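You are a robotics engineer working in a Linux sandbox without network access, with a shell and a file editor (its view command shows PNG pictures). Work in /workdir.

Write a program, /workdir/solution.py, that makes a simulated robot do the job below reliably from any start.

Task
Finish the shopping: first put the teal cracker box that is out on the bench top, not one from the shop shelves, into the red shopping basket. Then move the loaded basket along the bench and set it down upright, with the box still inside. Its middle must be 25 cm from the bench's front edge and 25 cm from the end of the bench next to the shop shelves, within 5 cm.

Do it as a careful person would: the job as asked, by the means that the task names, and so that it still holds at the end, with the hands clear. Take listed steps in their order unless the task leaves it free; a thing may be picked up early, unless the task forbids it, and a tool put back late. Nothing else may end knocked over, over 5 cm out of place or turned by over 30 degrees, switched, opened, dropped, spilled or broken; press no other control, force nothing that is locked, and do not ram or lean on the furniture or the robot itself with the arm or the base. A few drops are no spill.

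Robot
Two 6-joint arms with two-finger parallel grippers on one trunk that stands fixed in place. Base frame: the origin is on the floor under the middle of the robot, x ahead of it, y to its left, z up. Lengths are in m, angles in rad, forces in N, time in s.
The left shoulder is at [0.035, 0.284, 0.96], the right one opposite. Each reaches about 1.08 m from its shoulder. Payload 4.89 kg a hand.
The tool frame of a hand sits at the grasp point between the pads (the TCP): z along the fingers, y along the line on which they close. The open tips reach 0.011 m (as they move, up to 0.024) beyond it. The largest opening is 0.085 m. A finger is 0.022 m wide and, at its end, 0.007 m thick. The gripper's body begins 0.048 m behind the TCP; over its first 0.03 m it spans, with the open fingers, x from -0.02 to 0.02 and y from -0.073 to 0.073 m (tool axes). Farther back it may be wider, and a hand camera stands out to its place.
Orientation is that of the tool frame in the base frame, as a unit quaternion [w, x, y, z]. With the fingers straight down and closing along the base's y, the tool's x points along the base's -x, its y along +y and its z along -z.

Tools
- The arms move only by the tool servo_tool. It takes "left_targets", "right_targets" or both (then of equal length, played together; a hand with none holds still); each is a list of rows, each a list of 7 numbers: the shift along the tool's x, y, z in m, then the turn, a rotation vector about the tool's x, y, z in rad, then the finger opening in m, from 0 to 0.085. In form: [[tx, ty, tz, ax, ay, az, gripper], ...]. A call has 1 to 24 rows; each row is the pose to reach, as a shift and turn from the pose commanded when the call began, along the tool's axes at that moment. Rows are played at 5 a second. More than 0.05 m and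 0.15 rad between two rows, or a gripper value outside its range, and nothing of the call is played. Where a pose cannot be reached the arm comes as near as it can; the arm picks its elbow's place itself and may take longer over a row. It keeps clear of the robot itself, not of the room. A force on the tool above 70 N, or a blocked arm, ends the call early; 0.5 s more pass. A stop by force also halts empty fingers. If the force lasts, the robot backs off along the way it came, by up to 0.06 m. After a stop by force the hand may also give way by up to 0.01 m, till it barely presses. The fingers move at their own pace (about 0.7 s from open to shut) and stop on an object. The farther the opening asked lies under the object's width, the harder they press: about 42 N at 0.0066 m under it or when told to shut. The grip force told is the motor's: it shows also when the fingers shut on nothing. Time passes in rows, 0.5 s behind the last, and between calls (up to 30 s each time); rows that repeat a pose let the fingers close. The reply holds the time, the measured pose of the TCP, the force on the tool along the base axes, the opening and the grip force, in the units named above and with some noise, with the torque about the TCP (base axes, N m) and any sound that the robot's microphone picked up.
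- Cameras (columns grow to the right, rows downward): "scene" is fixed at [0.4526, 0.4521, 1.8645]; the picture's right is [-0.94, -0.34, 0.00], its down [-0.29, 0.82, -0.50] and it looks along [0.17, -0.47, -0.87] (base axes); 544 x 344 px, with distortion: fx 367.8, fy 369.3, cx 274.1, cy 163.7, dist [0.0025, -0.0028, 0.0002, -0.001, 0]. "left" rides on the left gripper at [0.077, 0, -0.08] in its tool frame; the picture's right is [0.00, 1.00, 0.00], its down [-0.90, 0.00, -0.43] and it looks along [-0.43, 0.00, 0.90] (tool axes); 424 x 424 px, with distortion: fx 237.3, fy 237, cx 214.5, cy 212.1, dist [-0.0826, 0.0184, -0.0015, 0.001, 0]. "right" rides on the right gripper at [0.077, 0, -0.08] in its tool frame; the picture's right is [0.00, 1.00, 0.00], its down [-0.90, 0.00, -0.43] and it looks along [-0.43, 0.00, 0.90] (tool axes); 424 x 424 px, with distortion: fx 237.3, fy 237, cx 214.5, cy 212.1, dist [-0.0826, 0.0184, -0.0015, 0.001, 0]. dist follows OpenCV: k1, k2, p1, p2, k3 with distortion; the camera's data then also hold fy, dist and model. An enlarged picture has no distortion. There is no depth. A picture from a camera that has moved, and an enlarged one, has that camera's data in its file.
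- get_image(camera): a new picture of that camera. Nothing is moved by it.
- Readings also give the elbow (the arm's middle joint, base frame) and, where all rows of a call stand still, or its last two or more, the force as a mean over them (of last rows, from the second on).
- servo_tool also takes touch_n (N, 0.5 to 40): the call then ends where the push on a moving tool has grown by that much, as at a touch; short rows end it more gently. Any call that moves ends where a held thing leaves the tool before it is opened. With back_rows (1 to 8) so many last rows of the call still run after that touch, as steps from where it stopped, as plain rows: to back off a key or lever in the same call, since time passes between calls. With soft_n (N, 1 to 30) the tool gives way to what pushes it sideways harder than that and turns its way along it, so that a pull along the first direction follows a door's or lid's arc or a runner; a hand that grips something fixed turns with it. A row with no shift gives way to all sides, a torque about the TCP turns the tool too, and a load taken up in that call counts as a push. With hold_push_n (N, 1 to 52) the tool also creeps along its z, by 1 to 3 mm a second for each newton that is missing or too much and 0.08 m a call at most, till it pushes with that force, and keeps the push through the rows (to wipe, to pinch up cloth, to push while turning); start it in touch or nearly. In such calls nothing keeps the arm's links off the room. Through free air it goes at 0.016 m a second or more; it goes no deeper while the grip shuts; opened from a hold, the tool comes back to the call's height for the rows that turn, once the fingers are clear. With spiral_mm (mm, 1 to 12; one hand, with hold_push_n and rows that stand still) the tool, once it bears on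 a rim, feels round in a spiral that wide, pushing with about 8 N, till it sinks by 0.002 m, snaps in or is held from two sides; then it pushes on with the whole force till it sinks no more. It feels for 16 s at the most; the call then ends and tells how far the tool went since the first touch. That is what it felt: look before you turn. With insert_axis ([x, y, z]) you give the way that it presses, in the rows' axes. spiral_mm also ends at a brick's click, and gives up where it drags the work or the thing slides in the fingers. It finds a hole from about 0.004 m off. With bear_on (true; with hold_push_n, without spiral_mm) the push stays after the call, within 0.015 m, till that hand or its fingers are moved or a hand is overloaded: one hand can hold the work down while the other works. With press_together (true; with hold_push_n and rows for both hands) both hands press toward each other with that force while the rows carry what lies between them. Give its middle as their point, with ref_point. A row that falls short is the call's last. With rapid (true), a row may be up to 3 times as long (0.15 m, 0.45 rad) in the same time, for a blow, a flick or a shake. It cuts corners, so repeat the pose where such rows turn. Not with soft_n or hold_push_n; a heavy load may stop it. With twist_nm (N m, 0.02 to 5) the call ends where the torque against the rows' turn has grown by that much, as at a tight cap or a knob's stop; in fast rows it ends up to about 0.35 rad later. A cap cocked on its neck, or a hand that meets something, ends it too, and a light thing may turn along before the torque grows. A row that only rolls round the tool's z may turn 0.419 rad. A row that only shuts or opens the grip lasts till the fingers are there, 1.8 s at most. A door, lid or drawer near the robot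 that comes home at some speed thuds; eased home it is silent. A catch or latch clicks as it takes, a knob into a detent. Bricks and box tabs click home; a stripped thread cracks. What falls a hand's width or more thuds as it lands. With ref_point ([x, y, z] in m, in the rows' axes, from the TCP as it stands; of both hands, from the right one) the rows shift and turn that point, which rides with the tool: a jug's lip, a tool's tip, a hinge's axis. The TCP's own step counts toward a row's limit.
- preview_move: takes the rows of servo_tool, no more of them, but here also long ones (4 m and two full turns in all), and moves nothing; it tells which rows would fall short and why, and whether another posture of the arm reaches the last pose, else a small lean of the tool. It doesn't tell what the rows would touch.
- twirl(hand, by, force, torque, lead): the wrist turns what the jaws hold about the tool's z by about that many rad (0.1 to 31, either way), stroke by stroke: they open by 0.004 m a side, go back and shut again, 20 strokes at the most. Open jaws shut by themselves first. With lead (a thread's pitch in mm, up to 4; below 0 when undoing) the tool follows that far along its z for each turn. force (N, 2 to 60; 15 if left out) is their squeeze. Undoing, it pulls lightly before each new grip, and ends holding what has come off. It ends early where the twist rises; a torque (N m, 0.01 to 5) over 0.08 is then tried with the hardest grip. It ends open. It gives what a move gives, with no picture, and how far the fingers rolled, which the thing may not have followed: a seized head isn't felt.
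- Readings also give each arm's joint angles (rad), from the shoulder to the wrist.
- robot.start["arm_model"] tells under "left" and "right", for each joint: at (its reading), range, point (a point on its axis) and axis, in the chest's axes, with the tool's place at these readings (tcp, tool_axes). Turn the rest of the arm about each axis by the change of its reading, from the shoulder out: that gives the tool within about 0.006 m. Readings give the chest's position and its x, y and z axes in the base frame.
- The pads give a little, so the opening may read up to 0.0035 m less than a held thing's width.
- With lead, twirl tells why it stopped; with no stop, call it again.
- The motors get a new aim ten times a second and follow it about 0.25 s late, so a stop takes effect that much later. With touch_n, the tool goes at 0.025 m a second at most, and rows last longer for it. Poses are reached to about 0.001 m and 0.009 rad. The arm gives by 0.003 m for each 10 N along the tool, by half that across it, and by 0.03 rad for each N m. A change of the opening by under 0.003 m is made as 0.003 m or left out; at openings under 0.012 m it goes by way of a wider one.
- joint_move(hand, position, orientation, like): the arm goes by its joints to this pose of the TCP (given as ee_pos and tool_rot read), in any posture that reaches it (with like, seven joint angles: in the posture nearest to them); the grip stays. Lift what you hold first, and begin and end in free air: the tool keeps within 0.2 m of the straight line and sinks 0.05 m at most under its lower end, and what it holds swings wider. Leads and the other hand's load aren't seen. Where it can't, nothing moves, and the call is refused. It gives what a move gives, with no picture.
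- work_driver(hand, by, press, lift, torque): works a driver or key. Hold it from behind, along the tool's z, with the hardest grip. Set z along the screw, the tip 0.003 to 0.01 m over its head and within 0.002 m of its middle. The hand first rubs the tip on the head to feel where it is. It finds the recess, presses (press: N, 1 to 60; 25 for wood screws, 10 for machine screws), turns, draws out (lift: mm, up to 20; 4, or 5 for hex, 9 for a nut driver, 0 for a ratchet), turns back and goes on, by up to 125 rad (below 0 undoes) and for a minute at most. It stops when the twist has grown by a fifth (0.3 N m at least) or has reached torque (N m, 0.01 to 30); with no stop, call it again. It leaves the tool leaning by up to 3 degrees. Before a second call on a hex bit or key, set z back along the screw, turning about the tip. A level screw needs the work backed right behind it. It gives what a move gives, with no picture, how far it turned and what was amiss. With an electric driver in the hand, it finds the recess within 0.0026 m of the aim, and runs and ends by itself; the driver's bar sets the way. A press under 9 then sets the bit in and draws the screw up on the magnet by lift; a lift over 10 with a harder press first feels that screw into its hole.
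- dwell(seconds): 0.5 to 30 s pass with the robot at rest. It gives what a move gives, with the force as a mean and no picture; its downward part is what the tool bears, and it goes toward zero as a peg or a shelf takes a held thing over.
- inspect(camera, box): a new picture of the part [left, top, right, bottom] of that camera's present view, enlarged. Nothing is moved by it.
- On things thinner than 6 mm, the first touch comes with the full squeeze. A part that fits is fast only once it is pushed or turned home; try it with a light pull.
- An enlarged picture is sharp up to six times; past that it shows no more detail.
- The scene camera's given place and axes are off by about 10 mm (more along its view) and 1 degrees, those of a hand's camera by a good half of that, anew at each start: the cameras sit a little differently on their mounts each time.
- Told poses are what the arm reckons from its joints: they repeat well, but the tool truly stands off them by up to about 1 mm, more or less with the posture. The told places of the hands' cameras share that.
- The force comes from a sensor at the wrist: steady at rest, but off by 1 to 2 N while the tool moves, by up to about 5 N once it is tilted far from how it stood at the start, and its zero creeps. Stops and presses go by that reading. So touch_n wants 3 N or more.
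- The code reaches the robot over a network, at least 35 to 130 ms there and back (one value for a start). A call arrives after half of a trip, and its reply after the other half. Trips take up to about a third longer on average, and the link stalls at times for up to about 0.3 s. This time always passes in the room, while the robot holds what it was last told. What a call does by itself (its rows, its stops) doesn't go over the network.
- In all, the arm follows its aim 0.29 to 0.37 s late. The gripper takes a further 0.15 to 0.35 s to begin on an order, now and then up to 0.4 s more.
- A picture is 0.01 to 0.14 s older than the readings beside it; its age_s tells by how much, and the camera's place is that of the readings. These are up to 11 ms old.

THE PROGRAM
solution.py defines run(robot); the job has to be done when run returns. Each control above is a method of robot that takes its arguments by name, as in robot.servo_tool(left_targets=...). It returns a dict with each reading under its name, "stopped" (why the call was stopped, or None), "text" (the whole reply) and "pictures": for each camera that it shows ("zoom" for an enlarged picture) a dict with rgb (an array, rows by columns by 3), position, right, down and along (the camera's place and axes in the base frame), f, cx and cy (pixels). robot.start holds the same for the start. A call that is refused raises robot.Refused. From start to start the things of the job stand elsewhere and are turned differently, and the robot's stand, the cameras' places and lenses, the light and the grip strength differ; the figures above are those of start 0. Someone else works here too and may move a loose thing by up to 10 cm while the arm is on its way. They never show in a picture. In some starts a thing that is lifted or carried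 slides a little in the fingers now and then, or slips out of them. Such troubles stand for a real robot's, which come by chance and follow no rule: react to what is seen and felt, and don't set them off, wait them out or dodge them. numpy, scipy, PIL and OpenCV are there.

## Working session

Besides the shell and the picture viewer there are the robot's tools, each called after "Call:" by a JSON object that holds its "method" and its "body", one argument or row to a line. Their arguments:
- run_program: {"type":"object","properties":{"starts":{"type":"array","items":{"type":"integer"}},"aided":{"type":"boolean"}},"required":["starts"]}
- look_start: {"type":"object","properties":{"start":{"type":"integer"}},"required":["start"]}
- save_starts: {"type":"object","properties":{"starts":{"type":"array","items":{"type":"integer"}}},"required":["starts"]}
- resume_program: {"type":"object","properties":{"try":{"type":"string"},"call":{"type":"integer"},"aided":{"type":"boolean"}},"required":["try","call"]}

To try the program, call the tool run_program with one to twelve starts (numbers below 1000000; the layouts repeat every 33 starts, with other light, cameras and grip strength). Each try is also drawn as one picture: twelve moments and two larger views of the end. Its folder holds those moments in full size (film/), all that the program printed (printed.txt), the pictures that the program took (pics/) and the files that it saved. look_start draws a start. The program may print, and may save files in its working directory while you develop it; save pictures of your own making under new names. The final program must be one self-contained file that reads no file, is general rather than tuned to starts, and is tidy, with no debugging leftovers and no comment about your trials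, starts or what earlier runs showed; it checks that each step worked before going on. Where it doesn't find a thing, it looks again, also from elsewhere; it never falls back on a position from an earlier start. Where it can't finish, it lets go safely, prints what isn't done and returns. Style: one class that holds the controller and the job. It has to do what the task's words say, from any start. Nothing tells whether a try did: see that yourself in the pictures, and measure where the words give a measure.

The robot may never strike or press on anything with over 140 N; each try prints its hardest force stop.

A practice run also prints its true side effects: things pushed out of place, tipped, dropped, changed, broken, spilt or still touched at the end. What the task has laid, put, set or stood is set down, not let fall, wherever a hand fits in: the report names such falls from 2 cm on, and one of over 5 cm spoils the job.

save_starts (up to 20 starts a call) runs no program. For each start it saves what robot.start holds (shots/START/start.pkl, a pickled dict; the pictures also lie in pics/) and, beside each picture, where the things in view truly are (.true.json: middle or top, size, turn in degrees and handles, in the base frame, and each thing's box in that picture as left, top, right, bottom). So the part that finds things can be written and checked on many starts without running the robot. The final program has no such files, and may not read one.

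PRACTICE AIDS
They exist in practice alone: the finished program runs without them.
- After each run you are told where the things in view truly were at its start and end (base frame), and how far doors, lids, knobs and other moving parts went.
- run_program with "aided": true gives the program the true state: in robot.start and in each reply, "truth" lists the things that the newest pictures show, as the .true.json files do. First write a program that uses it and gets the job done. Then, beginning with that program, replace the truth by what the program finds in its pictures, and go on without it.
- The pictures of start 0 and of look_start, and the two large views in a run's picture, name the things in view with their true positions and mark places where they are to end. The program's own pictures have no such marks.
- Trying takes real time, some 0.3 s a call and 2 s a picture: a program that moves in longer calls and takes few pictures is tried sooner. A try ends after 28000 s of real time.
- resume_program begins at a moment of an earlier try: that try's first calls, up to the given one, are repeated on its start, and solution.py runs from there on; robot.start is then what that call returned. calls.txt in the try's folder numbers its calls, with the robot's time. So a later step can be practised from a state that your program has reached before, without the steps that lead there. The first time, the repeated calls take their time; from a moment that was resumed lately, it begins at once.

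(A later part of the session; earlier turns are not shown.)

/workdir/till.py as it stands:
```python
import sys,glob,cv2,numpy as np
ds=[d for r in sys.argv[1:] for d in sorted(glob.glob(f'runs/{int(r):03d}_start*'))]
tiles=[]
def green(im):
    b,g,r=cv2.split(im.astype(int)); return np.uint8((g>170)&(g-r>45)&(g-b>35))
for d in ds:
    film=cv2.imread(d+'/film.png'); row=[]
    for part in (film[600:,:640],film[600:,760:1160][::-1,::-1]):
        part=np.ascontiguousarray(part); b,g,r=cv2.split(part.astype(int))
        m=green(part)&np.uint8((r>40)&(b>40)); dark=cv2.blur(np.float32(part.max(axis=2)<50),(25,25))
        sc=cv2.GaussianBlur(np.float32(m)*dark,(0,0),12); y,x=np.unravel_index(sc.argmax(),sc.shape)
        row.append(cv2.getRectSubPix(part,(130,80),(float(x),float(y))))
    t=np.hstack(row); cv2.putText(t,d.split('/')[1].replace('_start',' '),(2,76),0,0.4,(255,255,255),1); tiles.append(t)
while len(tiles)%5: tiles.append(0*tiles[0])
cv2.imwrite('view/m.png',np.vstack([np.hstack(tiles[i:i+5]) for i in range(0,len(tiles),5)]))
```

Call:
{"method": "run_program", "body": {
  "starts": [5035,5036,5037,5038,5039,5040,5041,5042,5043,5044,5045]
}}

```text
start 5035: the program ran to its end; ended at 166 s after 78 calls; force stops 0; side effects: none; picture: runs/051_start5035/film.png
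truly, at the start (base frame, m): butter cracker box middle [0.663, -0.406, 0.966], turned -167.0 degrees; shopping basket middle [0.775, -0.112, 0.975], turned -165.0 degrees; shopping basket right handle middle [0.619, -0.154, 1.094], turned to 90.0 degrees (shut 90.0, open -12.0)
truly, at the end (base frame, m): butter cracker box middle [0.764, 0.351, 0.97], turned -122.0 degrees; shopping basket middle [0.765, 0.35, 0.975], turned -150.0 degrees; bench top top [0.911, -0.375, 0.86], turned -90.0 degrees; shopping basket right handle middle [0.625, 0.269, 1.094], turned to 90.0 degrees (shut 90.0, open -12.0); flap middle [0.641, -0.655, 1.04], turned to -0.0 degrees (shut 0.0, open 170.0)
truly, parts that move: shopping basket right handle turns from 90 (shut) to -12 (open) degrees: 90 at the start, 90 to 90 on the way, 90 at the end; flap turns from 0 (shut) to 170 (open) degrees: -0 at the start, -0 to -0 on the way, -0 at the end; shopping basket left handle turns from 90 (shut) to -12 (open) degrees: 90 at the start, 90 to 90 on the way, 90 at the end; ink pad lid turns from 0 (shut) to 180 (open) degrees: -0 at the start, -0 to -0 on the way, -0 at the end; void key slides from 0 (shut) to 3 (open) mm: -0 at the start, -0 to -0 on the way, -0 at the end; clear key slides from 0 (shut) to 3 (open) mm: -0 at the start, -0 to -0 on the way, -0 at the end; no sale key slides from 0 (shut) to 3 (open) mm: -0 at the start, -0 to -0 on the way, -0 at the end; total key slides from 0 (shut) to 3 (open) mm: -0 at the start, -0 to -0 on the way, -0 at the end
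Done: the box is in the basket, which stands 0.1 cm from its mark.

start 5036: the program ran to its end; ended at 139 s after 74 calls; force stops 0; side effects: none; picture: runs/051_start5036/film.png
truly, at the start (base frame, m): butter cracker box middle [0.547, -0.453, 0.966], turned -89.0 degrees; shopping basket middle [0.701, 0.084, 0.975], turned -163.0 degrees; bench top top [0.861, -0.325, 0.86], turned -90.0 degrees; shopping basket right handle middle [0.547, 0.035, 1.094], turned to 90.0 degrees (shut 90.0, open -12.0)
truly, at the end (base frame, m): butter cracker box middle [0.716, 0.393, 0.97], turned -119.0 degrees; shopping basket middle [0.711, 0.392, 0.975], turned -163.0 degrees; bench top top [0.861, -0.325, 0.86], turned -90.0 degrees; shopping basket right handle middle [0.557, 0.343, 1.094], turned to 90.0 degrees (shut 90.0, open -12.0); flap middle [0.591, -0.605, 1.04], turned to -0.0 degrees (shut 0.0, open 170.0)
truly, parts that move: shopping basket right handle turns from 90 (shut) to -12 (open) degrees: 90 at the start, 90 to 90 on the way, 90 at the end; flap turns from 0 (shut) to 170 (open) degrees: -0 at the start, -0 to -0 on the way, -0 at the end; shopping basket left handle turns from 90 (shut) to -12 (open) degrees: 90 at the start, 90 to 90 on the way, 90 at the end; ink pad lid turns from 0 (shut) to 180 (open) degrees: -0 at the start, -0 to -0 on the way, -0 at the end; cash drawer slides from 0 (shut) to 270 (open) mm: 0 at the start, 0 to 0 on the way, 0 at the end; no sale key slides from 0 (shut) to 3 (open) mm: -0 at the start, -0 to -0 on the way, -0 at the end; clear key slides from 0 (shut) to 3 (open) mm: -0 at the start, -0 to -0 on the way, -0 at the end; cash key slides from 0 (shut) to 3 (open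) mm: -0 at the start, -0 to -0 on the way, -0 at the end
Done: the box is in the basket, which stands 0.6 cm from its mark.

start 5037: the program ran to its end; ended at 203 s after 103 calls; force stops 0; side effects: none; picture: runs/051_start5037/film.png
truly, at the start (base frame, m): butter cracker box middle [0.466, -0.576, 0.966], turned 97.0 degrees; shopping basket middle [0.579, -0.016, 0.975], turned -86.0 degrees; bench top top [0.811, -0.375, 0.86], turned -90.0 degrees; shopping basket right handle middle [0.59, -0.177, 1.094], turned to 90.0 degrees (shut 90.0, open -12.0); shopping basket left handle middle [0.57, 0.146, 1.094], turned to 90.0 degrees (shut 90.0, open -12.0)
truly, at the end (base frame, m): butter cracker box middle [0.669, 0.347, 0.97], turned 37.0 degrees; shopping basket middle [0.662, 0.345, 0.975], turned -87.0 degrees; bench top top [0.811, -0.375, 0.86], turned -90.0 degrees; shopping basket left handle middle [0.653, 0.507, 1.094], turned to 90.0 degrees (shut 90.0, open -12.0); flap middle [0.541, -0.655, 1.04], turned to -0.0 degrees (shut 0.0, open 170.0); shopping basket right handle middle [0.673, 0.184, 1.094], turned to 90.0 degrees (shut 90.0, open -12.0)
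truly, parts that move: shopping basket right handle turns from 90 (shut) to -12 (open) degrees: 90 at the start, 90 to 90 on the way, 90 at the end; shopping basket left handle turns from 90 (shut) to -12 (open) degrees: 90 at the start, 90 to 90 on the way, 90 at the end; flap turns from 0 (shut) to 170 (open) degrees: -0 at the start, -0 to -0 on the way, -0 at the end; ink pad lid turns from 0 (shut) to 180 (open) degrees: -0 at the start, -0 to -0 on the way, -0 at the end; void key slides from 0 (shut) to 3 (open) mm: -0 at the start, -0 to -0 on the way, -0 at the end; clear key slides from 0 (shut) to 3 (open) mm: -0 at the start, -0 to -0 on the way, -0 at the end; no sale key slides from 0 (shut) to 3 (open) mm: -0 at the start, -0 to -0 on the way, -0 at the end; total key slides from 0 (shut) to 3 (open) mm: -0 at the start, -0 to -0 on the way, -0 at the end
Setback: the box has slid in the fingers.
Done: the box is in the basket, which stands 0.4 cm from its mark.

start 5038: the program ran to its end; ended at 150 s after 73 calls; force stops 0; side effects: none; picture: runs/051_start5038/film.png
truly, at the start (base frame, m): butter cracker box middle [0.785, -0.254, 0.966], turned 96.0 degrees; shopping basket middle [0.742, 0.166, 0.975], turned 74.0 degrees; bench top top [0.911, -0.325, 0.86], turned -90.0 degrees; shopping basket right handle middle [0.785, 0.322, 1.094], turned to 90.0 degrees (shut 90.0, open -12.0); shopping basket left handle middle [0.697, 0.01, 1.094], turned to 90.0 degrees (shut 90.0, open -12.0)
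truly, at the end (base frame, m): butter cracker box middle [0.758, 0.393, 0.97], turned 64.0 degrees; shopping basket middle [0.76, 0.391, 0.975], turned 74.0 degrees; bench top top [0.911, -0.325, 0.86], turned -90.0 degrees; flap middle [0.641, -0.605, 1.04], turned to -0.0 degrees (shut 0.0, open 170.0); shopping basket left handle middle [0.715, 0.236, 1.094], turned to 90.0 degrees (shut 90.0, open -12.0)
truly, parts that move: shopping basket right handle turns from 90 (shut) to -12 (open) degrees: 90 at the start, 90 to 90 on the way, 90 at the end; shopping basket left handle turns from 90 (shut) to -12 (open) degrees: 90 at the start, 90 to 90 on the way, 90 at the end; flap turns from 0 (shut) to 170 (open) degrees: -0 at the start, -0 to -0 on the way, -0 at the end; clear key slides from 0 (shut) to 3 (open) mm: -0 at the start, -0 to -0 on the way, -0 at the end; no sale key slides from 0 (shut) to 3 (open) mm: -0 at the start, -0 to -0 on the way, -0 at the end; void key slides from 0 (shut) to 3 (open) mm: -0 at the start, -0 to -0 on the way, -0 at the end; total key slides from 0 (shut) to 3 (open) mm: -0 at the start, -0 to -0 on the way, -0 at the end; ink pad lid turns from 0 (shut) to 180 (open) degrees: -0 at the start, -0 to -0 on the way, -0 at the end
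Done: the box is in the basket, which stands 0.4 cm from its mark.

start 5039: the program ran to its end; ended at 136 s after 69 calls; force stops 0; side effects: none; picture: runs/051_start5039/film.png
truly, at the start (base frame, m): butter cracker box middle [0.692, -0.202, 0.966], turned 3.0 degrees; shopping basket middle [0.725, 0.046, 0.975], turned -165.0 degrees; bench top top [0.861, -0.275, 0.86], turned -90.0 degrees; shopping basket right handle middle [0.569, 0.004, 1.095], turned to 90.0 degrees (shut 90.0, open -12.0)
truly, at the end (base frame, m): butter cracker box middle [0.709, 0.461, 0.97], turned 17.0 degrees; shopping basket middle [0.716, 0.465, 0.975], turned -167.0 degrees; bench top top [0.861, -0.275, 0.86], turned -90.0 degrees; shopping basket right handle middle [0.559, 0.428, 1.094], turned to 90.0 degrees (shut 90.0, open -12.0); flap middle [0.591, -0.555, 1.04], turned to -0.0 degrees (shut 0.0, open 170.0); cocoa cookie box middle [0.591, -0.555, 0.95], turned -90.0 degrees
truly, parts that move: shopping basket right handle turns from 90 (shut) to -12 (open) degrees: 90 at the start, 90 to 90 on the way, 90 at the end; flap turns from 0 (shut) to 170 (open) degrees: -0 at the start, -0 to -0 on the way, -0 at the end; shopping basket left handle turns from 90 (shut) to -12 (open) degrees: 90 at the start, 90 to 90 on the way, 90 at the end; clear key slides from 0 (shut) to 3 (open) mm: -0 at the start, -0 to -0 on the way, -0 at the end; no sale key slides from 0 (shut) to 3 (open) mm: -0 at the start, -0 to -0 on the way, -0 at the end; void key slides from 0 (shut) to 3 (open) mm: -0 at the start, -0 to -0 on the way, -0 at the end; total key slides from 0 (shut) to 3 (open) mm: -0 at the start, -0 to -0 on the way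, -0 at the end; ink pad lid turns from 0 (shut) to 180 (open) degrees: -0 at the start, -0 to -0 on the way, -0 at the end
Done: the box is in the basket, which stands 2.2 cm from its mark.

start 5040: the program ran to its end; ended at 398 s after 191 calls; force stops 0; side effects: none; picture: runs/051_start5040/film.png
truly, at the start (base frame, m): butter cracker box middle [0.628, -0.307, 0.966], turned -131.0 degrees; shopping basket middle [0.694, -0.019, 0.975], turned 176.0 degrees; shopping basket right handle middle [0.533, -0.008, 1.094], turned to 90.0 degrees (shut 90.0, open -12.0)
truly, at the end (base frame, m): butter cracker box middle [0.758, 0.329, 0.97], turned -125.0 degrees; shopping basket middle [0.755, 0.338, 0.975], turned 176.0 degrees; bench top top [0.911, -0.375, 0.86], turned -90.0 degrees; shopping basket right handle middle [0.594, 0.349, 1.094], turned to 90.0 degrees (shut 90.0, open -12.0); flap middle [0.641, -0.655, 1.04], turned to -0.0 degrees (shut 0.0, open 170.0)
truly, parts that move: shopping basket right handle turns from 90 (shut) to -12 (open) degrees: 90 at the start, 90 to 90 on the way, 90 at the end; flap turns from 0 (shut) to 170 (open) degrees: -0 at the start, -0 to -0 on the way, -0 at the end; shopping basket left handle turns from 90 (shut) to -12 (open) degrees: 90 at the start, 90 to 90 on the way, 90 at the end; cash drawer slides from 0 (shut) to 270 (open) mm: 0 at the start, 0 to 0 on the way, 0 at the end; ink pad lid turns from 0 (shut) to 180 (open) degrees: -0 at the start, -0 to -0 on the way, -0 at the end; void key slides from 0 (shut) to 3 (open) mm: -0 at the start, -0 to -0 on the way, -0 at the end; clear key slides from 0 (shut) to 3 (open) mm: -0 at the start, -0 to -0 on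 the way, -0 at the end; no sale key slides from 0 (shut) to 3 (open) mm: -0 at the start, -0 to -0 on the way, -0 at the end
Setback: a thing is no longer where it was.
Setback: the load slipped out of the fingers.
Setback: the box has slid in the fingers.
Setback: the load slipped out of the fingers.
Done: the box is in the basket, which stands 0.9 cm from its mark.

start 5041: the program ran to its end; ended at 143 s after 70 calls; force stops 0; side effects: none; picture: runs/051_start5041/film.png
truly, at the start (base frame, m): butter cracker box middle [0.497, -0.592, 0.966], turned -82.0 degrees; shopping basket middle [0.756, 0.079, 0.975], turned -107.0 degrees; bench top top [0.861, -0.325, 0.86], turned -90.0 degrees; shopping basket right handle middle [0.71, -0.076, 1.094], turned to 90.0 degrees (shut 90.0, open -12.0); shopping basket left handle middle [0.804, 0.233, 1.094], turned to 90.0 degrees (shut 90.0, open -12.0)
truly, at the end (base frame, m): butter cracker box middle [0.714, 0.401, 0.97], turned -128.0 degrees; shopping basket middle [0.719, 0.4, 0.975], turned -107.0 degrees; bench top top [0.861, -0.325, 0.86], turned -90.0 degrees; flap middle [0.591, -0.605, 1.04], turned to -0.0 degrees (shut 0.0, open 170.0); shopping basket right handle middle [0.673, 0.245, 1.094], turned to 90.0 degrees (shut 90.0, open -12.0); shopping basket left handle middle [0.767, 0.554, 1.094], turned to 90.0 degrees (shut 90.0, open -12.0)
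truly, parts that move: shopping basket right handle turns from 90 (shut) to -12 (open) degrees: 90 at the start, 90 to 90 on the way, 90 at the end; shopping basket left handle turns from 90 (shut) to -12 (open) degrees: 90 at the start, 90 to 90 on the way, 90 at the end; flap turns from 0 (shut) to 170 (open) degrees: -0 at the start, -0 to -0 on the way, -0 at the end; ink pad lid turns from 0 (shut) to 180 (open) degrees: -0 at the start, -0 to -0 on the way, -0 at the end; bench scale tare button slides from 0 (shut) to 2 (open) mm: -0 at the start, -0 to -0 on the way, -0 at the end; void key slides from 0 (shut) to 3 (open) mm: -0 at the start, -0 to -0 on the way, -0 at the end; clear key slides from 0 (shut) to 3 (open) mm: -0 at the start, -0 to -0 on the way, -0 at the end; no sale key slides from 0 (shut) to 3 (open) mm: -0 at the start, -0 to -0 on the way, -0 at the end
Done: the box is in the basket, which stands 0.2 cm from its mark.

start 5042: the program ran to its end; ended at 142 s after 71 calls; force stops 0; side effects: none; picture: runs/051_start5042/film.png
truly, at the start (base frame, m): butter cracker box middle [0.553, -0.344, 0.966], turned -14.0 degrees; shopping basket middle [0.664, 0.019, 0.975], turned 16.0 degrees; bench top top [0.861, -0.325, 0.86], turned -90.0 degrees; shopping basket left handle middle [0.508, -0.025, 1.094], turned to 90.0 degrees (shut 90.0, open -12.0)
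truly, at the end (base frame, m): butter cracker box middle [0.707, 0.398, 0.97], turned 2.0 degrees; shopping basket middle [0.709, 0.399, 0.975], turned 16.0 degrees; bench top top [0.861, -0.325, 0.86], turned -90.0 degrees; shopping basket left handle middle [0.554, 0.354, 1.094], turned to 90.0 degrees (shut 90.0, open -12.0); flap middle [0.591, -0.605, 1.04], turned to -0.0 degrees (shut 0.0, open 170.0)
truly, parts that move: shopping basket left handle turns from 90 (shut) to -12 (open) degrees: 90 at the start, 90 to 90 on the way, 90 at the end; flap turns from 0 (shut) to 170 (open) degrees: -0 at the start, -0 to -0 on the way, -0 at the end; shopping basket right handle turns from 90 (shut) to -12 (open) degrees: 90 at the start, 90 to 90 on the way, 90 at the end; ink pad lid turns from 0 (shut) to 180 (open) degrees: -0 at the start, -0 to -0 on the way, -0 at the end; cash drawer slides from 0 (shut) to 270 (open) mm: 0 at the start, 0 to 0 on the way, 0 at the end; clear key slides from 0 (shut) to 3 (open) mm: -0 at the start, -0 to -0 on the way, -0 at the end; no sale key slides from 0 (shut) to 3 (open) mm: -0 at the start, -0 to -0 on the way, -0 at the end; void key slides from 0 (shut) to 3 (open) mm: -0 at the start, -0 to -0 on the way, -0 at the end
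Done: the box is in the basket, which stands 0.2 cm from its mark.

start 5043: the program ran to its end; ended at 151 s after 76 calls; force stops 0; side effects: none; picture: runs/051_start5043/film.png
truly, at the start (base frame, m): butter cracker box middle [0.576, -0.5, 0.966], turned 175.0 degrees; shopping basket middle [0.694, -0.064, 0.975], turned 89.0 degrees; bench top top [0.861, -0.375, 0.86], turned -90.0 degrees; shopping basket right handle middle [0.697, 0.098, 1.094], turned to 90.0 degrees (shut 90.0, open -12.0); shopping basket left handle middle [0.689, -0.226, 1.094], turned to 90.0 degrees (shut 90.0, open -12.0)
truly, at the end (base frame, m): butter cracker box middle [0.716, 0.343, 0.97], turned -141.0 degrees; shopping basket middle [0.716, 0.347, 0.975], turned 89.0 degrees; bench top top [0.861, -0.375, 0.86], turned -90.0 degrees; shopping basket right handle middle [0.719, 0.509, 1.094], turned to 90.0 degrees (shut 90.0, open -12.0); flap middle [0.591, -0.655, 1.04], turned to -0.0 degrees (shut 0.0, open 170.0); shopping basket left handle middle [0.711, 0.186, 1.094], turned to 90.0 degrees (shut 90.0, open -12.0)
truly, parts that move: shopping basket right handle turns from 90 (shut) to -12 (open) degrees: 90 at the start, 90 to 90 on the way, 90 at the end; shopping basket left handle turns from 90 (shut) to -12 (open) degrees: 90 at the start, 90 to 90 on the way, 90 at the end; flap turns from 0 (shut) to 170 (open) degrees: -0 at the start, -0 to -0 on the way, -0 at the end; ink pad lid turns from 0 (shut) to 180 (open) degrees: -0 at the start, -0 to -0 on the way, -0 at the end; cash key slides from 0 (shut) to 3 (open) mm: -0 at the start, -0 to -0 on the way, -0 at the end; total key slides from 0 (shut) to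 3 (open) mm: -0 at the start, -0 to -0 on the way, -0 at the end; no sale key slides from 0 (shut) to 3 (open) mm: -0 at the start, -0 to -0 on the way, -0 at the end; cash drawer slides from 0 (shut) to 270 (open) mm: 0 at the start, 0 to 0 on the way, 0 at the end
Done: the box is in the basket, which stands 0.1 cm from its mark.

start 5044: the program ran to its end; ended at 157 s after 72 calls; force stops 0; side effects: none; picture: runs/051_start5044/film.png
truly, at the start (base frame, m): butter cracker box middle [0.664, -0.289, 0.966], turned 80.0 degrees; shopping basket middle [0.794, 0.064, 0.975], turned 78.0 degrees; bench top top [0.911, -0.325, 0.86], turned -90.0 degrees; shopping basket left handle middle [0.758, -0.094, 1.094], turned to 90.0 degrees (shut 90.0, open -12.0); shopping basket right handle middle [0.828, 0.222, 1.094], turned to 90.0 degrees (shut 90.0, open -12.0)
truly, at the end (base frame, m): butter cracker box middle [0.758, 0.398, 0.97], turned 49.0 degrees; shopping basket middle [0.759, 0.394, 0.975], turned 77.0 degrees; bench top top [0.911, -0.325, 0.86], turned -90.0 degrees; flap middle [0.641, -0.605, 1.04], turned to -0.0 degrees (shut 0.0, open 170.0); shopping basket left handle middle [0.722, 0.236, 1.094], turned to 90.0 degrees (shut 90.0, open -12.0)
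truly, parts that move: shopping basket left handle turns from 90 (shut) to -12 (open) degrees: 90 at the start, 90 to 90 on the way, 90 at the end; shopping basket right handle turns from 90 (shut) to -12 (open) degrees: 90 at the start, 90 to 90 on the way, 90 at the end; flap turns from 0 (shut) to 170 (open) degrees: -0 at the start, -0 to -0 on the way, -0 at the end; cash drawer slides from 0 (shut) to 270 (open) mm: 0 at the start, 0 to 0 on the way, 0 at the end; ink pad lid turns from 0 (shut) to 180 (open) degrees: -0 at the start, -0 to -0 on the way, -0 at the end; void key slides from 0 (shut) to 3 (open) mm: -0 at the start, -0 to -0 on the way, -0 at the end; clear key slides from 0 (shut) to 3 (open) mm: -0 at the start, -0 to -0 on the way, -0 at the end; no sale key slides from 0 (shut) to 3 (open) mm: -0 at the start, -0 to -0 on the way, -0 at the end
Done: the box is in the basket, which stands 0.2 cm from its mark.

start 5045: the program ran to its end; ended at 147 s after 75 calls; force stops 0; side effects: none; picture: runs/051_start5045/film.png
truly, at the start (base frame, m): butter cracker box middle [0.656, -0.435, 0.966], turned 30.0 degrees; shopping basket middle [0.592, -0.116, 0.975], turned 89.0 degrees; bench top top [0.861, -0.375, 0.86], turned -90.0 degrees; shopping basket right handle middle [0.593, 0.046, 1.094], turned to 90.0 degrees (shut 90.0, open -12.0); shopping basket left handle middle [0.588, -0.278, 1.094], turned to 90.0 degrees (shut 90.0, open -12.0)
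truly, at the end (base frame, m): butter cracker box middle [0.706, 0.343, 0.97], turned 30.0 degrees; shopping basket middle [0.707, 0.339, 0.975], turned 89.0 degrees; bench top top [0.861, -0.375, 0.86], turned -90.0 degrees; shopping basket right handle middle [0.709, 0.501, 1.094], turned to 90.0 degrees (shut 90.0, open -12.0); flap middle [0.591, -0.655, 1.04], turned to -0.0 degrees (shut 0.0, open 170.0); shopping basket left handle middle [0.702, 0.178, 1.094], turned to 90.0 degrees (shut 90.0, open -12.0)
truly, parts that move: shopping basket right handle turns from 90 (shut) to -12 (open) degrees: 90 at the start, 90 to 90 on the way, 90 at the end; shopping basket left handle turns from 90 (shut) to -12 (open) degrees: 90 at the start, 90 to 90 on the way, 90 at the end; flap turns from 0 (shut) to 170 (open) degrees: -0 at the start, -0 to -0 on the way, -0 at the end; ink pad lid turns from 0 (shut) to 180 (open) degrees: -0 at the start, -0 to -0 on the way, -0 at the end; cash key slides from 0 (shut) to 3 (open) mm: -0 at the start, -0 to -0 on the way, -0 at the end; total key slides from 0 (shut) to 3 (open) mm: -0 at the start, -0 to -0 on the way, -0 at the end; no sale key slides from 0 (shut) to 3 (open) mm: -0 at the start, -0 to -0 on the way, -0 at the end; clear key slides from 0 (shut) to 3 (open) mm: -0 at the start, -0 to -0 on the way, -0 at the end
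Done: the box is in the basket, which stands 0.5 cm from its mark.
```

Call:
{"method": "run_program", "body": {
  "starts": [5046,5047,5048,5049,5050,5051,5052,5053,5054,5055]
}}

```text
start 5046: the program ran to its end; ended at 138 s after 71 calls; force stops 0; side effects: none; picture: runs/052_start5046/film.png
truly, at the start (base frame, m): butter cracker box middle [0.575, -0.439, 0.966], turned 149.0 degrees; shopping basket middle [0.552, -0.034, 0.975], turned 89.0 degrees; bench top top [0.811, -0.325, 0.86], turned -90.0 degrees; shopping basket right handle middle [0.555, 0.128, 1.094], turned to 90.0 degrees (shut 90.0, open -12.0); shopping basket left handle middle [0.547, -0.196, 1.094], turned to 90.0 degrees (shut 90.0, open -12.0)
truly, at the end (base frame, m): butter cracker box middle [0.666, 0.397, 0.97], turned -152.0 degrees; shopping basket middle [0.669, 0.396, 0.975], turned 89.0 degrees; bench top top [0.811, -0.325, 0.86], turned -90.0 degrees; flap middle [0.541, -0.605, 1.04], turned to -0.0 degrees (shut 0.0, open 170.0); shopping basket right handle middle [0.671, 0.558, 1.094], turned to 90.0 degrees (shut 90.0, open -12.0); shopping basket left handle middle [0.664, 0.235, 1.094], turned to 90.0 degrees (shut 90.0, open -12.0); cocoa cookie box middle [0.541, -0.605, 0.95], turned -90.0 degrees
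truly, parts that move: shopping basket right handle turns from 90 (shut) to -12 (open) degrees: 90 at the start, 90 to 90 on the way, 90 at the end; shopping basket left handle turns from 90 (shut) to -12 (open) degrees: 90 at the start, 90 to 90 on the way, 90 at the end; flap turns from 0 (shut) to 170 (open) degrees: -0 at the start, -0 to -0 on the way, -0 at the end; ink pad lid turns from 0 (shut) to 180 (open) degrees: -0 at the start, -0 to -0 on the way, -0 at the end; clear key slides from 0 (shut) to 3 (open) mm: -0 at the start, -0 to -0 on the way, -0 at the end; void key slides from 0 (shut) to 3 (open) mm: -0 at the start, -0 to -0 on the way, -0 at the end; no sale key slides from 0 (shut) to 3 (open) mm: -0 at the start, -0 to -0 on the way, -0 at the end; total key slides from 0 (shut) to 3 (open) mm: -0 at the start, -0 to -0 on the way, -0 at the end
Done: the box is in the basket, which stands 0.4 cm from its mark.

start 5047: the program ran to its end; ended at 217 s after 108 calls; force stops 0; side effects: none; picture: runs/052_start5047/film.png
truly, at the start (base frame, m): butter cracker box middle [0.558, -0.312, 0.966], turned 32.0 degrees; shopping basket middle [0.684, 0.019, 0.975], turned -8.0 degrees; bench top top [0.911, -0.325, 0.86], turned -90.0 degrees; shopping basket left handle middle [0.524, 0.044, 1.094], turned to 90.0 degrees (shut 90.0, open -12.0)
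truly, at the end (base frame, m): butter cracker box middle [0.767, 0.406, 0.97], turned 63.0 degrees; shopping basket middle [0.761, 0.403, 0.975], turned 6.0 degrees; bench top top [0.911, -0.325, 0.86], turned -90.0 degrees; shopping basket left handle middle [0.6, 0.387, 1.094], turned to 90.0 degrees (shut 90.0, open -12.0); flap middle [0.641, -0.605, 1.04], turned to -0.0 degrees (shut 0.0, open 170.0)
truly, parts that move: shopping basket left handle turns from 90 (shut) to -12 (open) degrees: 90 at the start, 90 to 90 on the way, 90 at the end; flap turns from 0 (shut) to 170 (open) degrees: -0 at the start, -0 to -0 on the way, -0 at the end; shopping basket right handle turns from 90 (shut) to -12 (open) degrees: 90 at the start, 90 to 90 on the way, 90 at the end; cash drawer slides from 0 (shut) to 270 (open) mm: 0 at the start, 0 to 0 on the way, 0 at the end; ink pad lid turns from 0 (shut) to 180 (open) degrees: -0 at the start, -0 to -0 on the way, -0 at the end; void key slides from 0 (shut) to 3 (open) mm: -0 at the start, -0 to -0 on the way, -0 at the end; clear key slides from 0 (shut) to 3 (open) mm: -0 at the start, -0 to -0 on the way, -0 at the end; no sale key slides from 0 (shut) to 3 (open) mm: -0 at the start, -0 to -0 on the way, -0 at the end
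Setback: the load slipped out of the fingers.
Done: the box is in the basket, which stands 0.1 cm from its mark.

start 5048: the program ran to its end; ended at 212 s after 109 calls; force stops 0; side effects: none; picture: runs/052_start5048/film.png
truly, at the start (base frame, m): butter cracker box middle [0.575, -0.274, 0.966], turned -22.0 degrees; shopping basket middle [0.596, 0.137, 0.975], turned 96.0 degrees; bench top top [0.811, -0.325, 0.86], turned -90.0 degrees; shopping basket right handle middle [0.577, 0.298, 1.094], turned to 90.0 degrees (shut 90.0, open -12.0); shopping basket left handle middle [0.612, -0.024, 1.094], turned to 90.0 degrees (shut 90.0, open -12.0)
truly, at the end (base frame, m): butter cracker box middle [0.662, 0.398, 0.97], turned -112.0 degrees; shopping basket middle [0.661, 0.396, 0.975], turned 96.0 degrees; bench top top [0.811, -0.325, 0.86], turned -90.0 degrees; flap middle [0.541, -0.605, 1.04], turned to -0.0 degrees (shut 0.0, open 170.0); shopping basket right handle middle [0.643, 0.556, 1.094], turned to 90.0 degrees (shut 90.0, open -12.0); shopping basket left handle middle [0.677, 0.235, 1.094], turned to 90.0 degrees (shut 90.0, open -12.0); cocoa cookie box middle [0.541, -0.605, 0.95], turned -90.0 degrees
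truly, parts that move: shopping basket right handle turns from 90 (shut) to -12 (open) degrees: 90 at the start, 90 to 90 on the way, 90 at the end; shopping basket left handle turns from 90 (shut) to -12 (open) degrees: 90 at the start, 90 to 90 on the way, 90 at the end; flap turns from 0 (shut) to 170 (open) degrees: -0 at the start, -0 to -0 on the way, -0 at the end; void key slides from 0 (shut) to 3 (open) mm: -0 at the start, -0 to -0 on the way, -0 at the end; clear key slides from 0 (shut) to 3 (open) mm: -0 at the start, -0 to -0 on the way, -0 at the end; no sale key slides from 0 (shut) to 3 (open) mm: -0 at the start, -0 to -0 on the way, -0 at the end; ink pad lid turns from 0 (shut) to 180 (open) degrees: -0 at the start, -0 to -0 on the way, -0 at the end; total key slides from 0 (shut) to 3 (open) mm: -0 at the start, -0 to -0 on the way, -0 at the end
Setback: the box has slid in the fingers.
Done: the box is in the basket, which stands 0.3 cm from its mark.

start 5049: the program ran to its end; ended at 154 s after 74 calls; force stops 0; side effects: none; picture: runs/052_start5049/film.png
truly, at the start (base frame, m): butter cracker box middle [0.654, -0.327, 0.966], turned 34.0 degrees; shopping basket middle [0.752, 0.11, 0.975], turned 91.0 degrees; bench top top [0.861, -0.375, 0.86], turned -90.0 degrees; shopping basket left handle middle [0.755, -0.052, 1.094], turned to 90.0 degrees (shut 90.0, open -12.0)
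truly, at the end (base frame, m): butter cracker box middle [0.707, 0.354, 0.97], turned 50.0 degrees; shopping basket middle [0.703, 0.351, 0.975], turned 92.0 degrees; bench top top [0.861, -0.375, 0.86], turned -90.0 degrees; shopping basket right handle middle [0.698, 0.513, 1.094], turned to 90.0 degrees (shut 90.0, open -12.0); flap middle [0.591, -0.655, 1.04], turned to -0.0 degrees (shut 0.0, open 170.0); shopping basket left handle middle [0.706, 0.189, 1.094], turned to 90.0 degrees (shut 90.0, open -12.0)
truly, parts that move: shopping basket left handle turns from 90 (shut) to -12 (open) degrees: 90 at the start, 90 to 90 on the way, 90 at the end; shopping basket right handle turns from 90 (shut) to -12 (open) degrees: 90 at the start, 90 to 90 on the way, 90 at the end; flap turns from 0 (shut) to 170 (open) degrees: -0 at the start, -0 to -0 on the way, -0 at the end; void key slides from 0 (shut) to 3 (open) mm: -0 at the start, -0 to -0 on the way, -0 at the end; clear key slides from 0 (shut) to 3 (open) mm: -0 at the start, -0 to -0 on the way, -0 at the end; no sale key slides from 0 (shut) to 3 (open) mm: -0 at the start, -0 to -0 on the way, -0 at the end; total key slides from 0 (shut) to 3 (open) mm: -0 at the start, -0 to -0 on the way, -0 at the end; 0 key slides from 0 (shut) to 3 (open) mm: -0 at the start, -0 to -0 on the way, -0 at the end
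Done: the box is in the basket, which stands 0.6 cm from its mark.

start 5050: the program ran to its end; ended at 153 s after 75 calls; force stops 0; side effects: none; picture: runs/052_start5050/film.png
truly, at the start (base frame, m): butter cracker box middle [0.512, -0.372, 0.966], turned 153.0 degrees; shopping basket middle [0.609, 0.066, 0.975], turned -73.0 degrees; bench top top [0.861, -0.275, 0.86], turned -90.0 degrees; shopping basket left handle middle [0.564, 0.221, 1.094], turned to 90.0 degrees (shut 90.0, open -12.0); shopping basket right handle middle [0.656, -0.089, 1.094], turned to 90.0 degrees (shut 90.0, open -12.0)
truly, at the end (base frame, m): butter cracker box middle [0.718, 0.451, 0.97], turned 62.0 degrees; shopping basket middle [0.721, 0.45, 0.975], turned -74.0 degrees; bench top top [0.861, -0.275, 0.86], turned -90.0 degrees; flap middle [0.591, -0.555, 1.04], turned to -0.0 degrees (shut 0.0, open 170.0); shopping basket left handle middle [0.677, 0.606, 1.094], turned to 90.0 degrees (shut 90.0, open -12.0); cocoa cookie box middle [0.591, -0.555, 0.95], turned -90.0 degrees; shopping basket right handle middle [0.767, 0.295, 1.094], turned to 90.0 degrees (shut 90.0, open -12.0)
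truly, parts that move: shopping basket left handle turns from 90 (shut) to -12 (open) degrees: 90 at the start, 90 to 90 on the way, 90 at the end; shopping basket right handle turns from 90 (shut) to -12 (open) degrees: 90 at the start, 90 to 90 on the way, 90 at the end; flap turns from 0 (shut) to 170 (open) degrees: -0 at the start, -0 to -0 on the way, -0 at the end; ink pad lid turns from 0 (shut) to 180 (open) degrees: -0 at the start, -0 to -0 on the way, -0 at the end; cash drawer slides from 0 (shut) to 270 (open) mm: 0 at the start, 0 to 0 on the way, 0 at the end; void key slides from 0 (shut) to 3 (open) mm: -0 at the start, -0 to -0 on the way, -0 at the end; clear key slides from 0 (shut) to 3 (open) mm: -0 at the start, -0 to -0 on the way, -0 at the end; no sale key slides from 0 (shut) to 3 (open) mm: -0 at the start, -0 to -0 on the way, -0 at the end
Done: the box is in the basket, which stands 0.3 cm from its mark.

start 5051: the program ran to its end; ended at 162 s after 77 calls; force stops 0; side effects: none; picture: runs/052_start5051/film.png
truly, at the start (base frame, m): butter cracker box middle [0.652, -0.268, 0.966], turned -97.0 degrees; shopping basket middle [0.655, 0.07, 0.975], turned 97.0 degrees; bench top top [0.911, -0.275, 0.86], turned -90.0 degrees; shopping basket right handle middle [0.633, 0.23, 1.094], turned to 90.0 degrees (shut 90.0, open -12.0); shopping basket left handle middle [0.675, -0.091, 1.094], turned to 90.0 degrees (shut 90.0, open -12.0)
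truly, at the end (base frame, m): butter cracker box middle [0.763, 0.452, 0.97], turned -128.0 degrees; shopping basket middle [0.766, 0.452, 0.975], turned 97.0 degrees; bench top top [0.911, -0.275, 0.86], turned -90.0 degrees; flap middle [0.641, -0.555, 1.04], turned to -0.0 degrees (shut 0.0, open 170.0); shopping basket right handle middle [0.745, 0.613, 1.094], turned to 90.0 degrees (shut 90.0, open -12.0)
truly, parts that move: shopping basket right handle turns from 90 (shut) to -12 (open) degrees: 90 at the start, 90 to 90 on the way, 90 at the end; shopping basket left handle turns from 90 (shut) to -12 (open) degrees: 90 at the start, 90 to 90 on the way, 90 at the end; flap turns from 0 (shut) to 170 (open) degrees: -0 at the start, -0 to -0 on the way, -0 at the end; cash drawer slides from 0 (shut) to 270 (open) mm: 0 at the start, 0 to 0 on the way, 0 at the end; ink pad lid turns from 0 (shut) to 180 (open) degrees: -0 at the start, -0 to -0 on the way, -0 at the end; void key slides from 0 (shut) to 3 (open) mm: -0 at the start, -0 to -0 on the way, -0 at the end; no sale key slides from 0 (shut) to 3 (open) mm: -0 at the start, -0 to -0 on the way, -0 at the end; clear key slides from 0 (shut) to 3 (open) mm: -0 at the start, -0 to -0 on the way, -0 at the end
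Done: the box is in the basket, which stands 0.0 cm from its mark.

start 5052: the program ran to its end; ended at 152 s after 76 calls; force stops 0; side effects: none; picture: runs/052_start5052/film.png
truly, at the start (base frame, m): butter cracker box middle [0.522, -0.237, 0.966], turned 79.0 degrees; shopping basket middle [0.644, 0.134, 0.975], turned 174.0 degrees; bench top top [0.811, -0.325, 0.86], turned -90.0 degrees; shopping basket right handle middle [0.483, 0.15, 1.094], turned to 90.0 degrees (shut 90.0, open -12.0)
truly, at the end (base frame, m): butter cracker box middle [0.657, 0.394, 0.97], turned 65.0 degrees; shopping basket middle [0.657, 0.397, 0.975], turned 174.0 degrees; bench top top [0.811, -0.325, 0.86], turned -90.0 degrees; shopping basket right handle middle [0.496, 0.411, 1.094], turned to 90.0 degrees (shut 90.0, open -12.0); flap middle [0.541, -0.605, 1.04], turned to -0.0 degrees (shut 0.0, open 170.0); cocoa cookie box middle [0.541, -0.605, 0.95], turned -90.0 degrees
truly, parts that move: shopping basket right handle turns from 90 (shut) to -12 (open) degrees: 90 at the start, 90 to 90 on the way, 90 at the end; flap turns from 0 (shut) to 170 (open) degrees: -0 at the start, -0 to -0 on the way, -0 at the end; shopping basket left handle turns from 90 (shut) to -12 (open) degrees: 90 at the start, 90 to 90 on the way, 90 at the end; cash drawer slides from 0 (shut) to 270 (open) mm: 0 at the start, 0 to 0 on the way, 0 at the end; ink pad lid turns from 0 (shut) to 180 (open) degrees: -0 at the start, -0 to -0 on the way, -0 at the end; void key slides from 0 (shut) to 3 (open) mm: -0 at the start, -0 to -0 on the way, -0 at the end; clear key slides from 0 (shut) to 3 (open) mm: -0 at the start, -0 to -0 on the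 way, -0 at the end; no sale key slides from 0 (shut) to 3 (open) mm: -0 at the start, -0 to -0 on the way, -0 at the end
Done: the box is in the basket, which stands 0.3 cm from its mark.

start 5053: the program ran to its end; ended at 161 s after 78 calls; force stops 0; side effects: none; picture: runs/052_start5053/film.png
truly, at the start (base frame, m): butter cracker box middle [0.633, -0.274, 0.966], turned 50.0 degrees; shopping basket middle [0.746, 0.061, 0.975], turned -87.0 degrees; bench top top [0.861, -0.275, 0.86], turned -90.0 degrees; shopping basket left handle middle [0.739, 0.222, 1.095], turned to 90.0 degrees (shut 90.0, open -12.0); shopping basket right handle middle [0.755, -0.101, 1.095], turned to 90.0 degrees (shut 90.0, open -12.0)
truly, at the end (base frame, m): butter cracker box middle [0.712, 0.448, 0.97], turned 51.0 degrees; shopping basket middle [0.714, 0.451, 0.975], turned -87.0 degrees; bench top top [0.861, -0.275, 0.86], turned -90.0 degrees; flap middle [0.591, -0.555, 1.04], turned to -0.0 degrees (shut 0.0, open 170.0); shopping basket right handle middle [0.724, 0.289, 1.094], turned to 90.0 degrees (shut 90.0, open -12.0); shopping basket left handle middle [0.706, 0.612, 1.094], turned to 90.0 degrees (shut 90.0, open -12.0); cocoa cookie box middle [0.591, -0.555, 0.95], turned -90.0 degrees
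truly, parts that move: shopping basket left handle turns from 90 (shut) to -12 (open) degrees: 90 at the start, 90 to 90 on the way, 90 at the end; shopping basket right handle turns from 90 (shut) to -12 (open) degrees: 90 at the start, 90 to 90 on the way, 90 at the end; flap turns from 0 (shut) to 170 (open) degrees: -0 at the start, -0 to -0 on the way, -0 at the end; void key slides from 0 (shut) to 3 (open) mm: -0 at the start, -0 to -0 on the way, -0 at the end; ink pad lid turns from 0 (shut) to 180 (open) degrees: -0 at the start, -0 to -0 on the way, -0 at the end; clear key slides from 0 (shut) to 3 (open) mm: -0 at the start, -0 to -0 on the way, -0 at the end; no sale key slides from 0 (shut) to 3 (open) mm: -0 at the start, -0 to -0 on the way, -0 at the end; total key slides from 0 (shut) to 3 (open) mm: -0 at the start, -0 to -0 on the way, -0 at the end
Done: the box is in the basket, which stands 0.4 cm from its mark.

start 5054: the program ran to its end; ended at 168 s after 78 calls; force stops 0; side effects: none; picture: runs/052_start5054/film.png
truly, at the start (base frame, m): butter cracker box middle [0.596, -0.414, 0.966], turned 2.0 degrees; shopping basket middle [0.853, 0.04, 0.975], turned -96.0 degrees; bench top top [0.911, -0.275, 0.86], turned -90.0 degrees
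truly, at the end (base frame, m): butter cracker box middle [0.763, 0.448, 0.97], turned 46.0 degrees; shopping basket middle [0.762, 0.447, 0.975], turned -96.0 degrees; bench top top [0.911, -0.275, 0.86], turned -90.0 degrees; flap middle [0.641, -0.555, 1.04], turned to -0.0 degrees (shut 0.0, open 170.0); shopping basket right handle middle [0.747, 0.286, 1.094], turned to 90.0 degrees (shut 90.0, open -12.0)
truly, parts that move: flap turns from 0 (shut) to 170 (open) degrees: -0 at the start, -0 to -0 on the way, -0 at the end; shopping basket left handle turns from 90 (shut) to -12 (open) degrees: 90 at the start, 90 to 90 on the way, 90 at the end; shopping basket right handle turns from 90 (shut) to -12 (open) degrees: 90 at the start, 90 to 90 on the way, 90 at the end; ink pad lid turns from 0 (shut) to 180 (open) degrees: -0 at the start, -0 to -0 on the way, -0 at the end; cash key slides from 0 (shut) to 3 (open) mm: -0 at the start, -0 to -0 on the way, -0 at the end; total key slides from 0 (shut) to 3 (open) mm: -0 at the start, -0 to -0 on the way, -0 at the end; cash drawer slides from 0 (shut) to 270 (open) mm: 0 at the start, 0 to 0 on the way, 0 at the end; clear key slides from 0 (shut) to 3 (open) mm: -0 at the start, -0 to -0 on the way, -0 at the end
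Done: the box is in the basket, which stands 0.1 cm from its mark.

start 5055: the program ran to its end; ended at 146 s after 76 calls; force stops 0; side effects: none; picture: runs/052_start5055/film.png
truly, at the start (base frame, m): butter cracker box middle [0.567, -0.287, 0.966], turned 91.0 degrees; shopping basket middle [0.627, -0.017, 0.975], turned 4.0 degrees; bench top top [0.861, -0.325, 0.86], turned -90.0 degrees; shopping basket left handle middle [0.466, -0.028, 1.094], turned to 90.0 degrees (shut 90.0, open -12.0)
truly, at the end (base frame, m): butter cracker box middle [0.708, 0.403, 0.97], turned 74.0 degrees; shopping basket middle [0.708, 0.405, 0.975], turned 18.0 degrees; bench top top [0.861, -0.325, 0.86], turned -90.0 degrees; shopping basket left handle middle [0.554, 0.356, 1.094], turned to 90.0 degrees (shut 90.0, open -12.0); flap middle [0.591, -0.605, 1.04], turned to -0.0 degrees (shut 0.0, open 170.0)
truly, parts that move: shopping basket left handle turns from 90 (shut) to -12 (open) degrees: 90 at the start, 90 to 90 on the way, 90 at the end; flap turns from 0 (shut) to 170 (open) degrees: -0 at the start, -0 to -0 on the way, -0 at the end; shopping basket right handle turns from 90 (shut) to -12 (open) degrees: 90 at the start, 90 to 90 on the way, 90 at the end; cash drawer slides from 0 (shut) to 270 (open) mm: 0 at the start, 0 to 0 on the way, 0 at the end; ink pad lid turns from 0 (shut) to 180 (open) degrees: -0 at the start, -0 to -0 on the way, -0 at the end; void key slides from 0 (shut) to 3 (open) mm: -0 at the start, -0 to -0 on the way, -0 at the end; clear key slides from 0 (shut) to 3 (open) mm: -0 at the start, -0 to -0 on the way, -0 at the end; no sale key slides from 0 (shut) to 3 (open) mm: -0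 at the start, -0 to -0 on the way, -0 at the end
Done: the box is in the basket, which stands 1.0 cm from its mark.
```

View /workdir/runs/051_start5040/film.png

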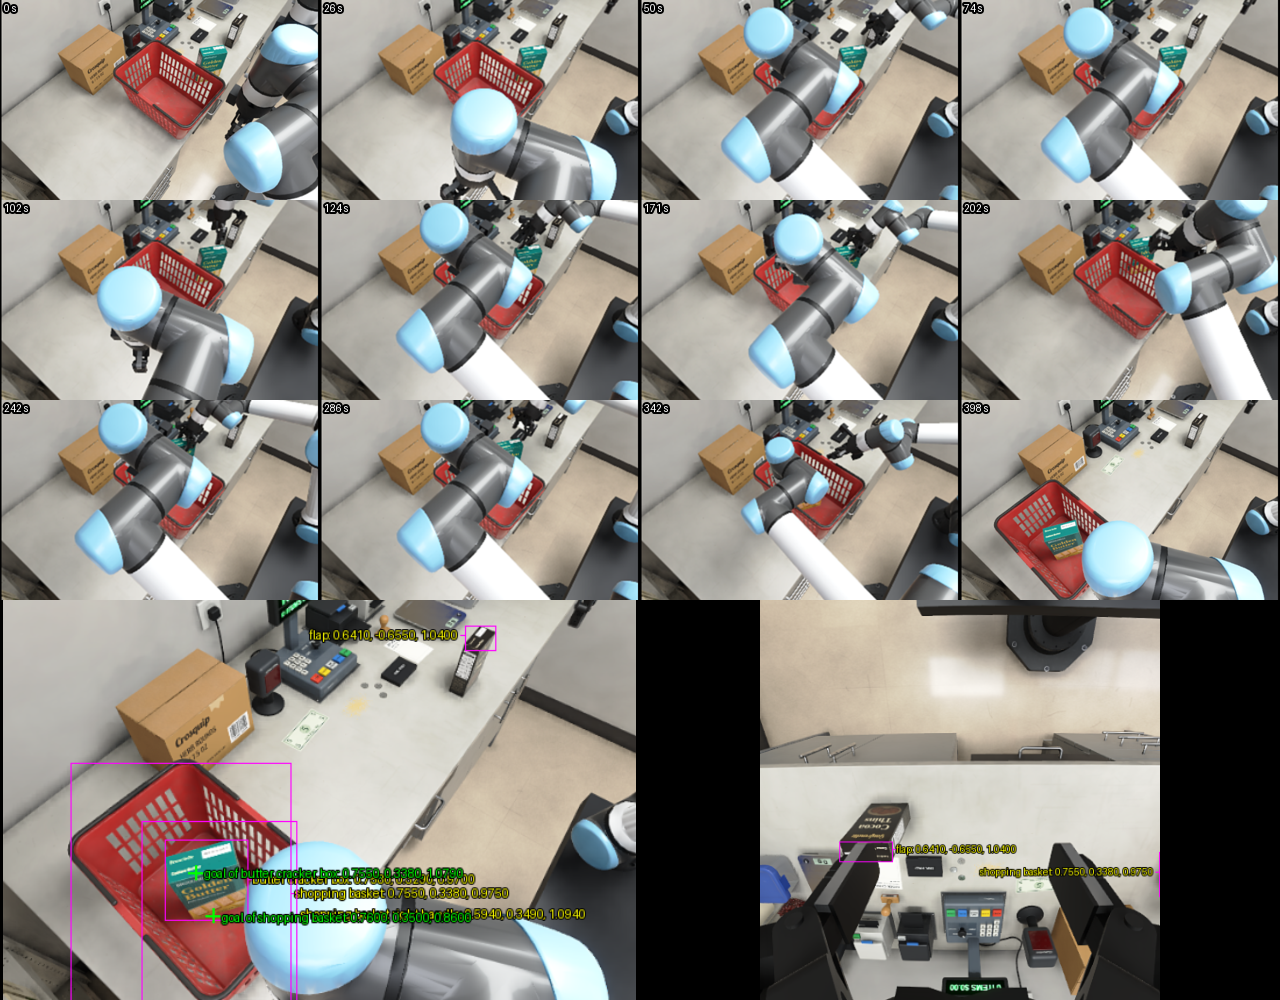

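```bash
cd /workdir && md5sum solution.py old/solution_050.py && python - <<'E'
import numpy as np
d={5035:(.765,.35,.911,-.375),5036:(.711,.392,.861,-.325),5037:(.662,.345,.811,-.375),5038:(.76,.391,.911,-.325),5039:(.716,.465,.861,-.275),5040:(.755,.338,.911,-.375),5041:(.719,.4,.861,-.325),5042:(.709,.399,.861,-.325),5043:(.716,.347,.861,-.375),5044:(.759,.394,.911,-.325),5045:(.707,.339,.861,-.375),
5046:(.669,.396,.811,-.325),5047:(.761,.403,.911,-.325),5048:(.661,.396,.811,-.325),5049:(.703,.351,.861,-.375),5050:(.721,.45,.861,-.275),5051:(.766,.452,.911,-.275),5052:(.657,.397,.811,-.325),5053:(.714,.451,.861,-.275),5054:(.762,.447,.911,-.275),5055:(.708,.405,.861,-.325)}
print({k: round(100*float(np.hypot(x-(bx-.151),y-(by+.725))),1) for k,(x,y,bx,by) in d.items()})
E
grep -c . runs/05[012]_start*/printed.txt | grep -v ":1$"; grep -h Setback runs/05[012]_start*/printed.txt | sort | uniq -c
python till.py 051 052
python - <<'E'
import cv2,glob,numpy as np
t=[]
for d in sorted(glob.glob('runs/052_start*')):
    f=cv2.resize(cv2.imread(d+'/film.png')[600:,:640],(400,250),interpolation=cv2.INTER_AREA); cv2.putText(f,d[-4:],(4,242),0,0.7,(0,0,255),2); t.append(f)
t+= [0*t[0]]*2
cv2.imwrite('view/ends052.png',np.vstack([np.hstack(t[i:i+4]) for i in range(0,12,4)]))
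E
for s in 050_start5027 051_start5040 052_start5047; do echo $s; cut -c1-110 runs/$s/calls.txt | sed -n 30,46p; done | head -60
```

```text
b58e49bd903ae19fba84b95ea8075529  solution.py
b58e49bd903ae19fba84b95ea8075529  old/solution_050.py
{5035: 0.5, 5036: 0.8, 5037: 0.5, 5038: 0.9, 5039: 1.6, 5040: 1.3, 5041: 0.9, 5042: 0.1, 5043: 0.7, 5044: 0.6, 5045: 1.1, 5046: 1.0, 5047: 0.3, 5048: 0.4, 5049: 0.7, 5050: 1.1, 5051: 0.6, 5052: 0.4, 5053: 0.4, 5054: 0.4, 5055: 0.5}
runs/050_start5027/printed.txt:3
runs/051_start5037/printed.txt:2
runs/051_start5040/printed.txt:5
runs/052_start5047/printed.txt:2
runs/052_start5048/printed.txt:2
      1 Setback: a thing is no longer where it was.
      3 Setback: the box has slid in the fingers.
      5 Setback: the load slipped out of the fingers.
050_start5027
30 62.4 s get_image
31 62.7 s get_image
32 66.6 s servo_tool
33 67.7 s dwell
34 69.7 s servo_tool
35 70.8 s dwell
36 72.6 s servo_tool
37 78.2 s servo_tool
38 79.2 s servo_tool
39 79.2 s get_image
40 81.7 s servo_tool
41 81.8 s get_image
42 88.9 s servo_tool
43 89.8 s servo_tool
44 92.4 s servo_tool
45 92.5 s get_image
46 96.6 s servo_tool
051_start5040
30 62.0 s get_image
31 63.5 s dwell
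32 65.2 s servo_tool
33 66.4 s dwell
34 68.1 s servo_tool
35 73.6 s servo_tool
36 74.9 s servo_tool
37 75.8 s servo_tool
38 75.9 s get_image
39 78.0 s servo_tool
40 78.1 s get_image
41 83.9 s servo_tool
42 86.7 s servo_tool
43 86.8 s get_image
44 92.7 s servo_tool
45 92.8 s get_image
46 102.4 s servo_tool
052_start5047
30 58.1 s get_image
31 58.5 s get_image
32 61.0 s servo_tool
33 62.1 s dwell
34 64.0 s servo_tool
35 65.1 s dwell
36 66.8 s servo_tool
37 72.3 s servo_tool
38 73.6 s servo_tool
39 74.5 s servo_tool
40 74.5 s get_image
41 76.6 s servo_tool
42 76.6 s get_image
43 82.5 s servo_tool
44 88.1 s servo_tool
45 90.0 s servo_tool
46 90.0 s get_image
```

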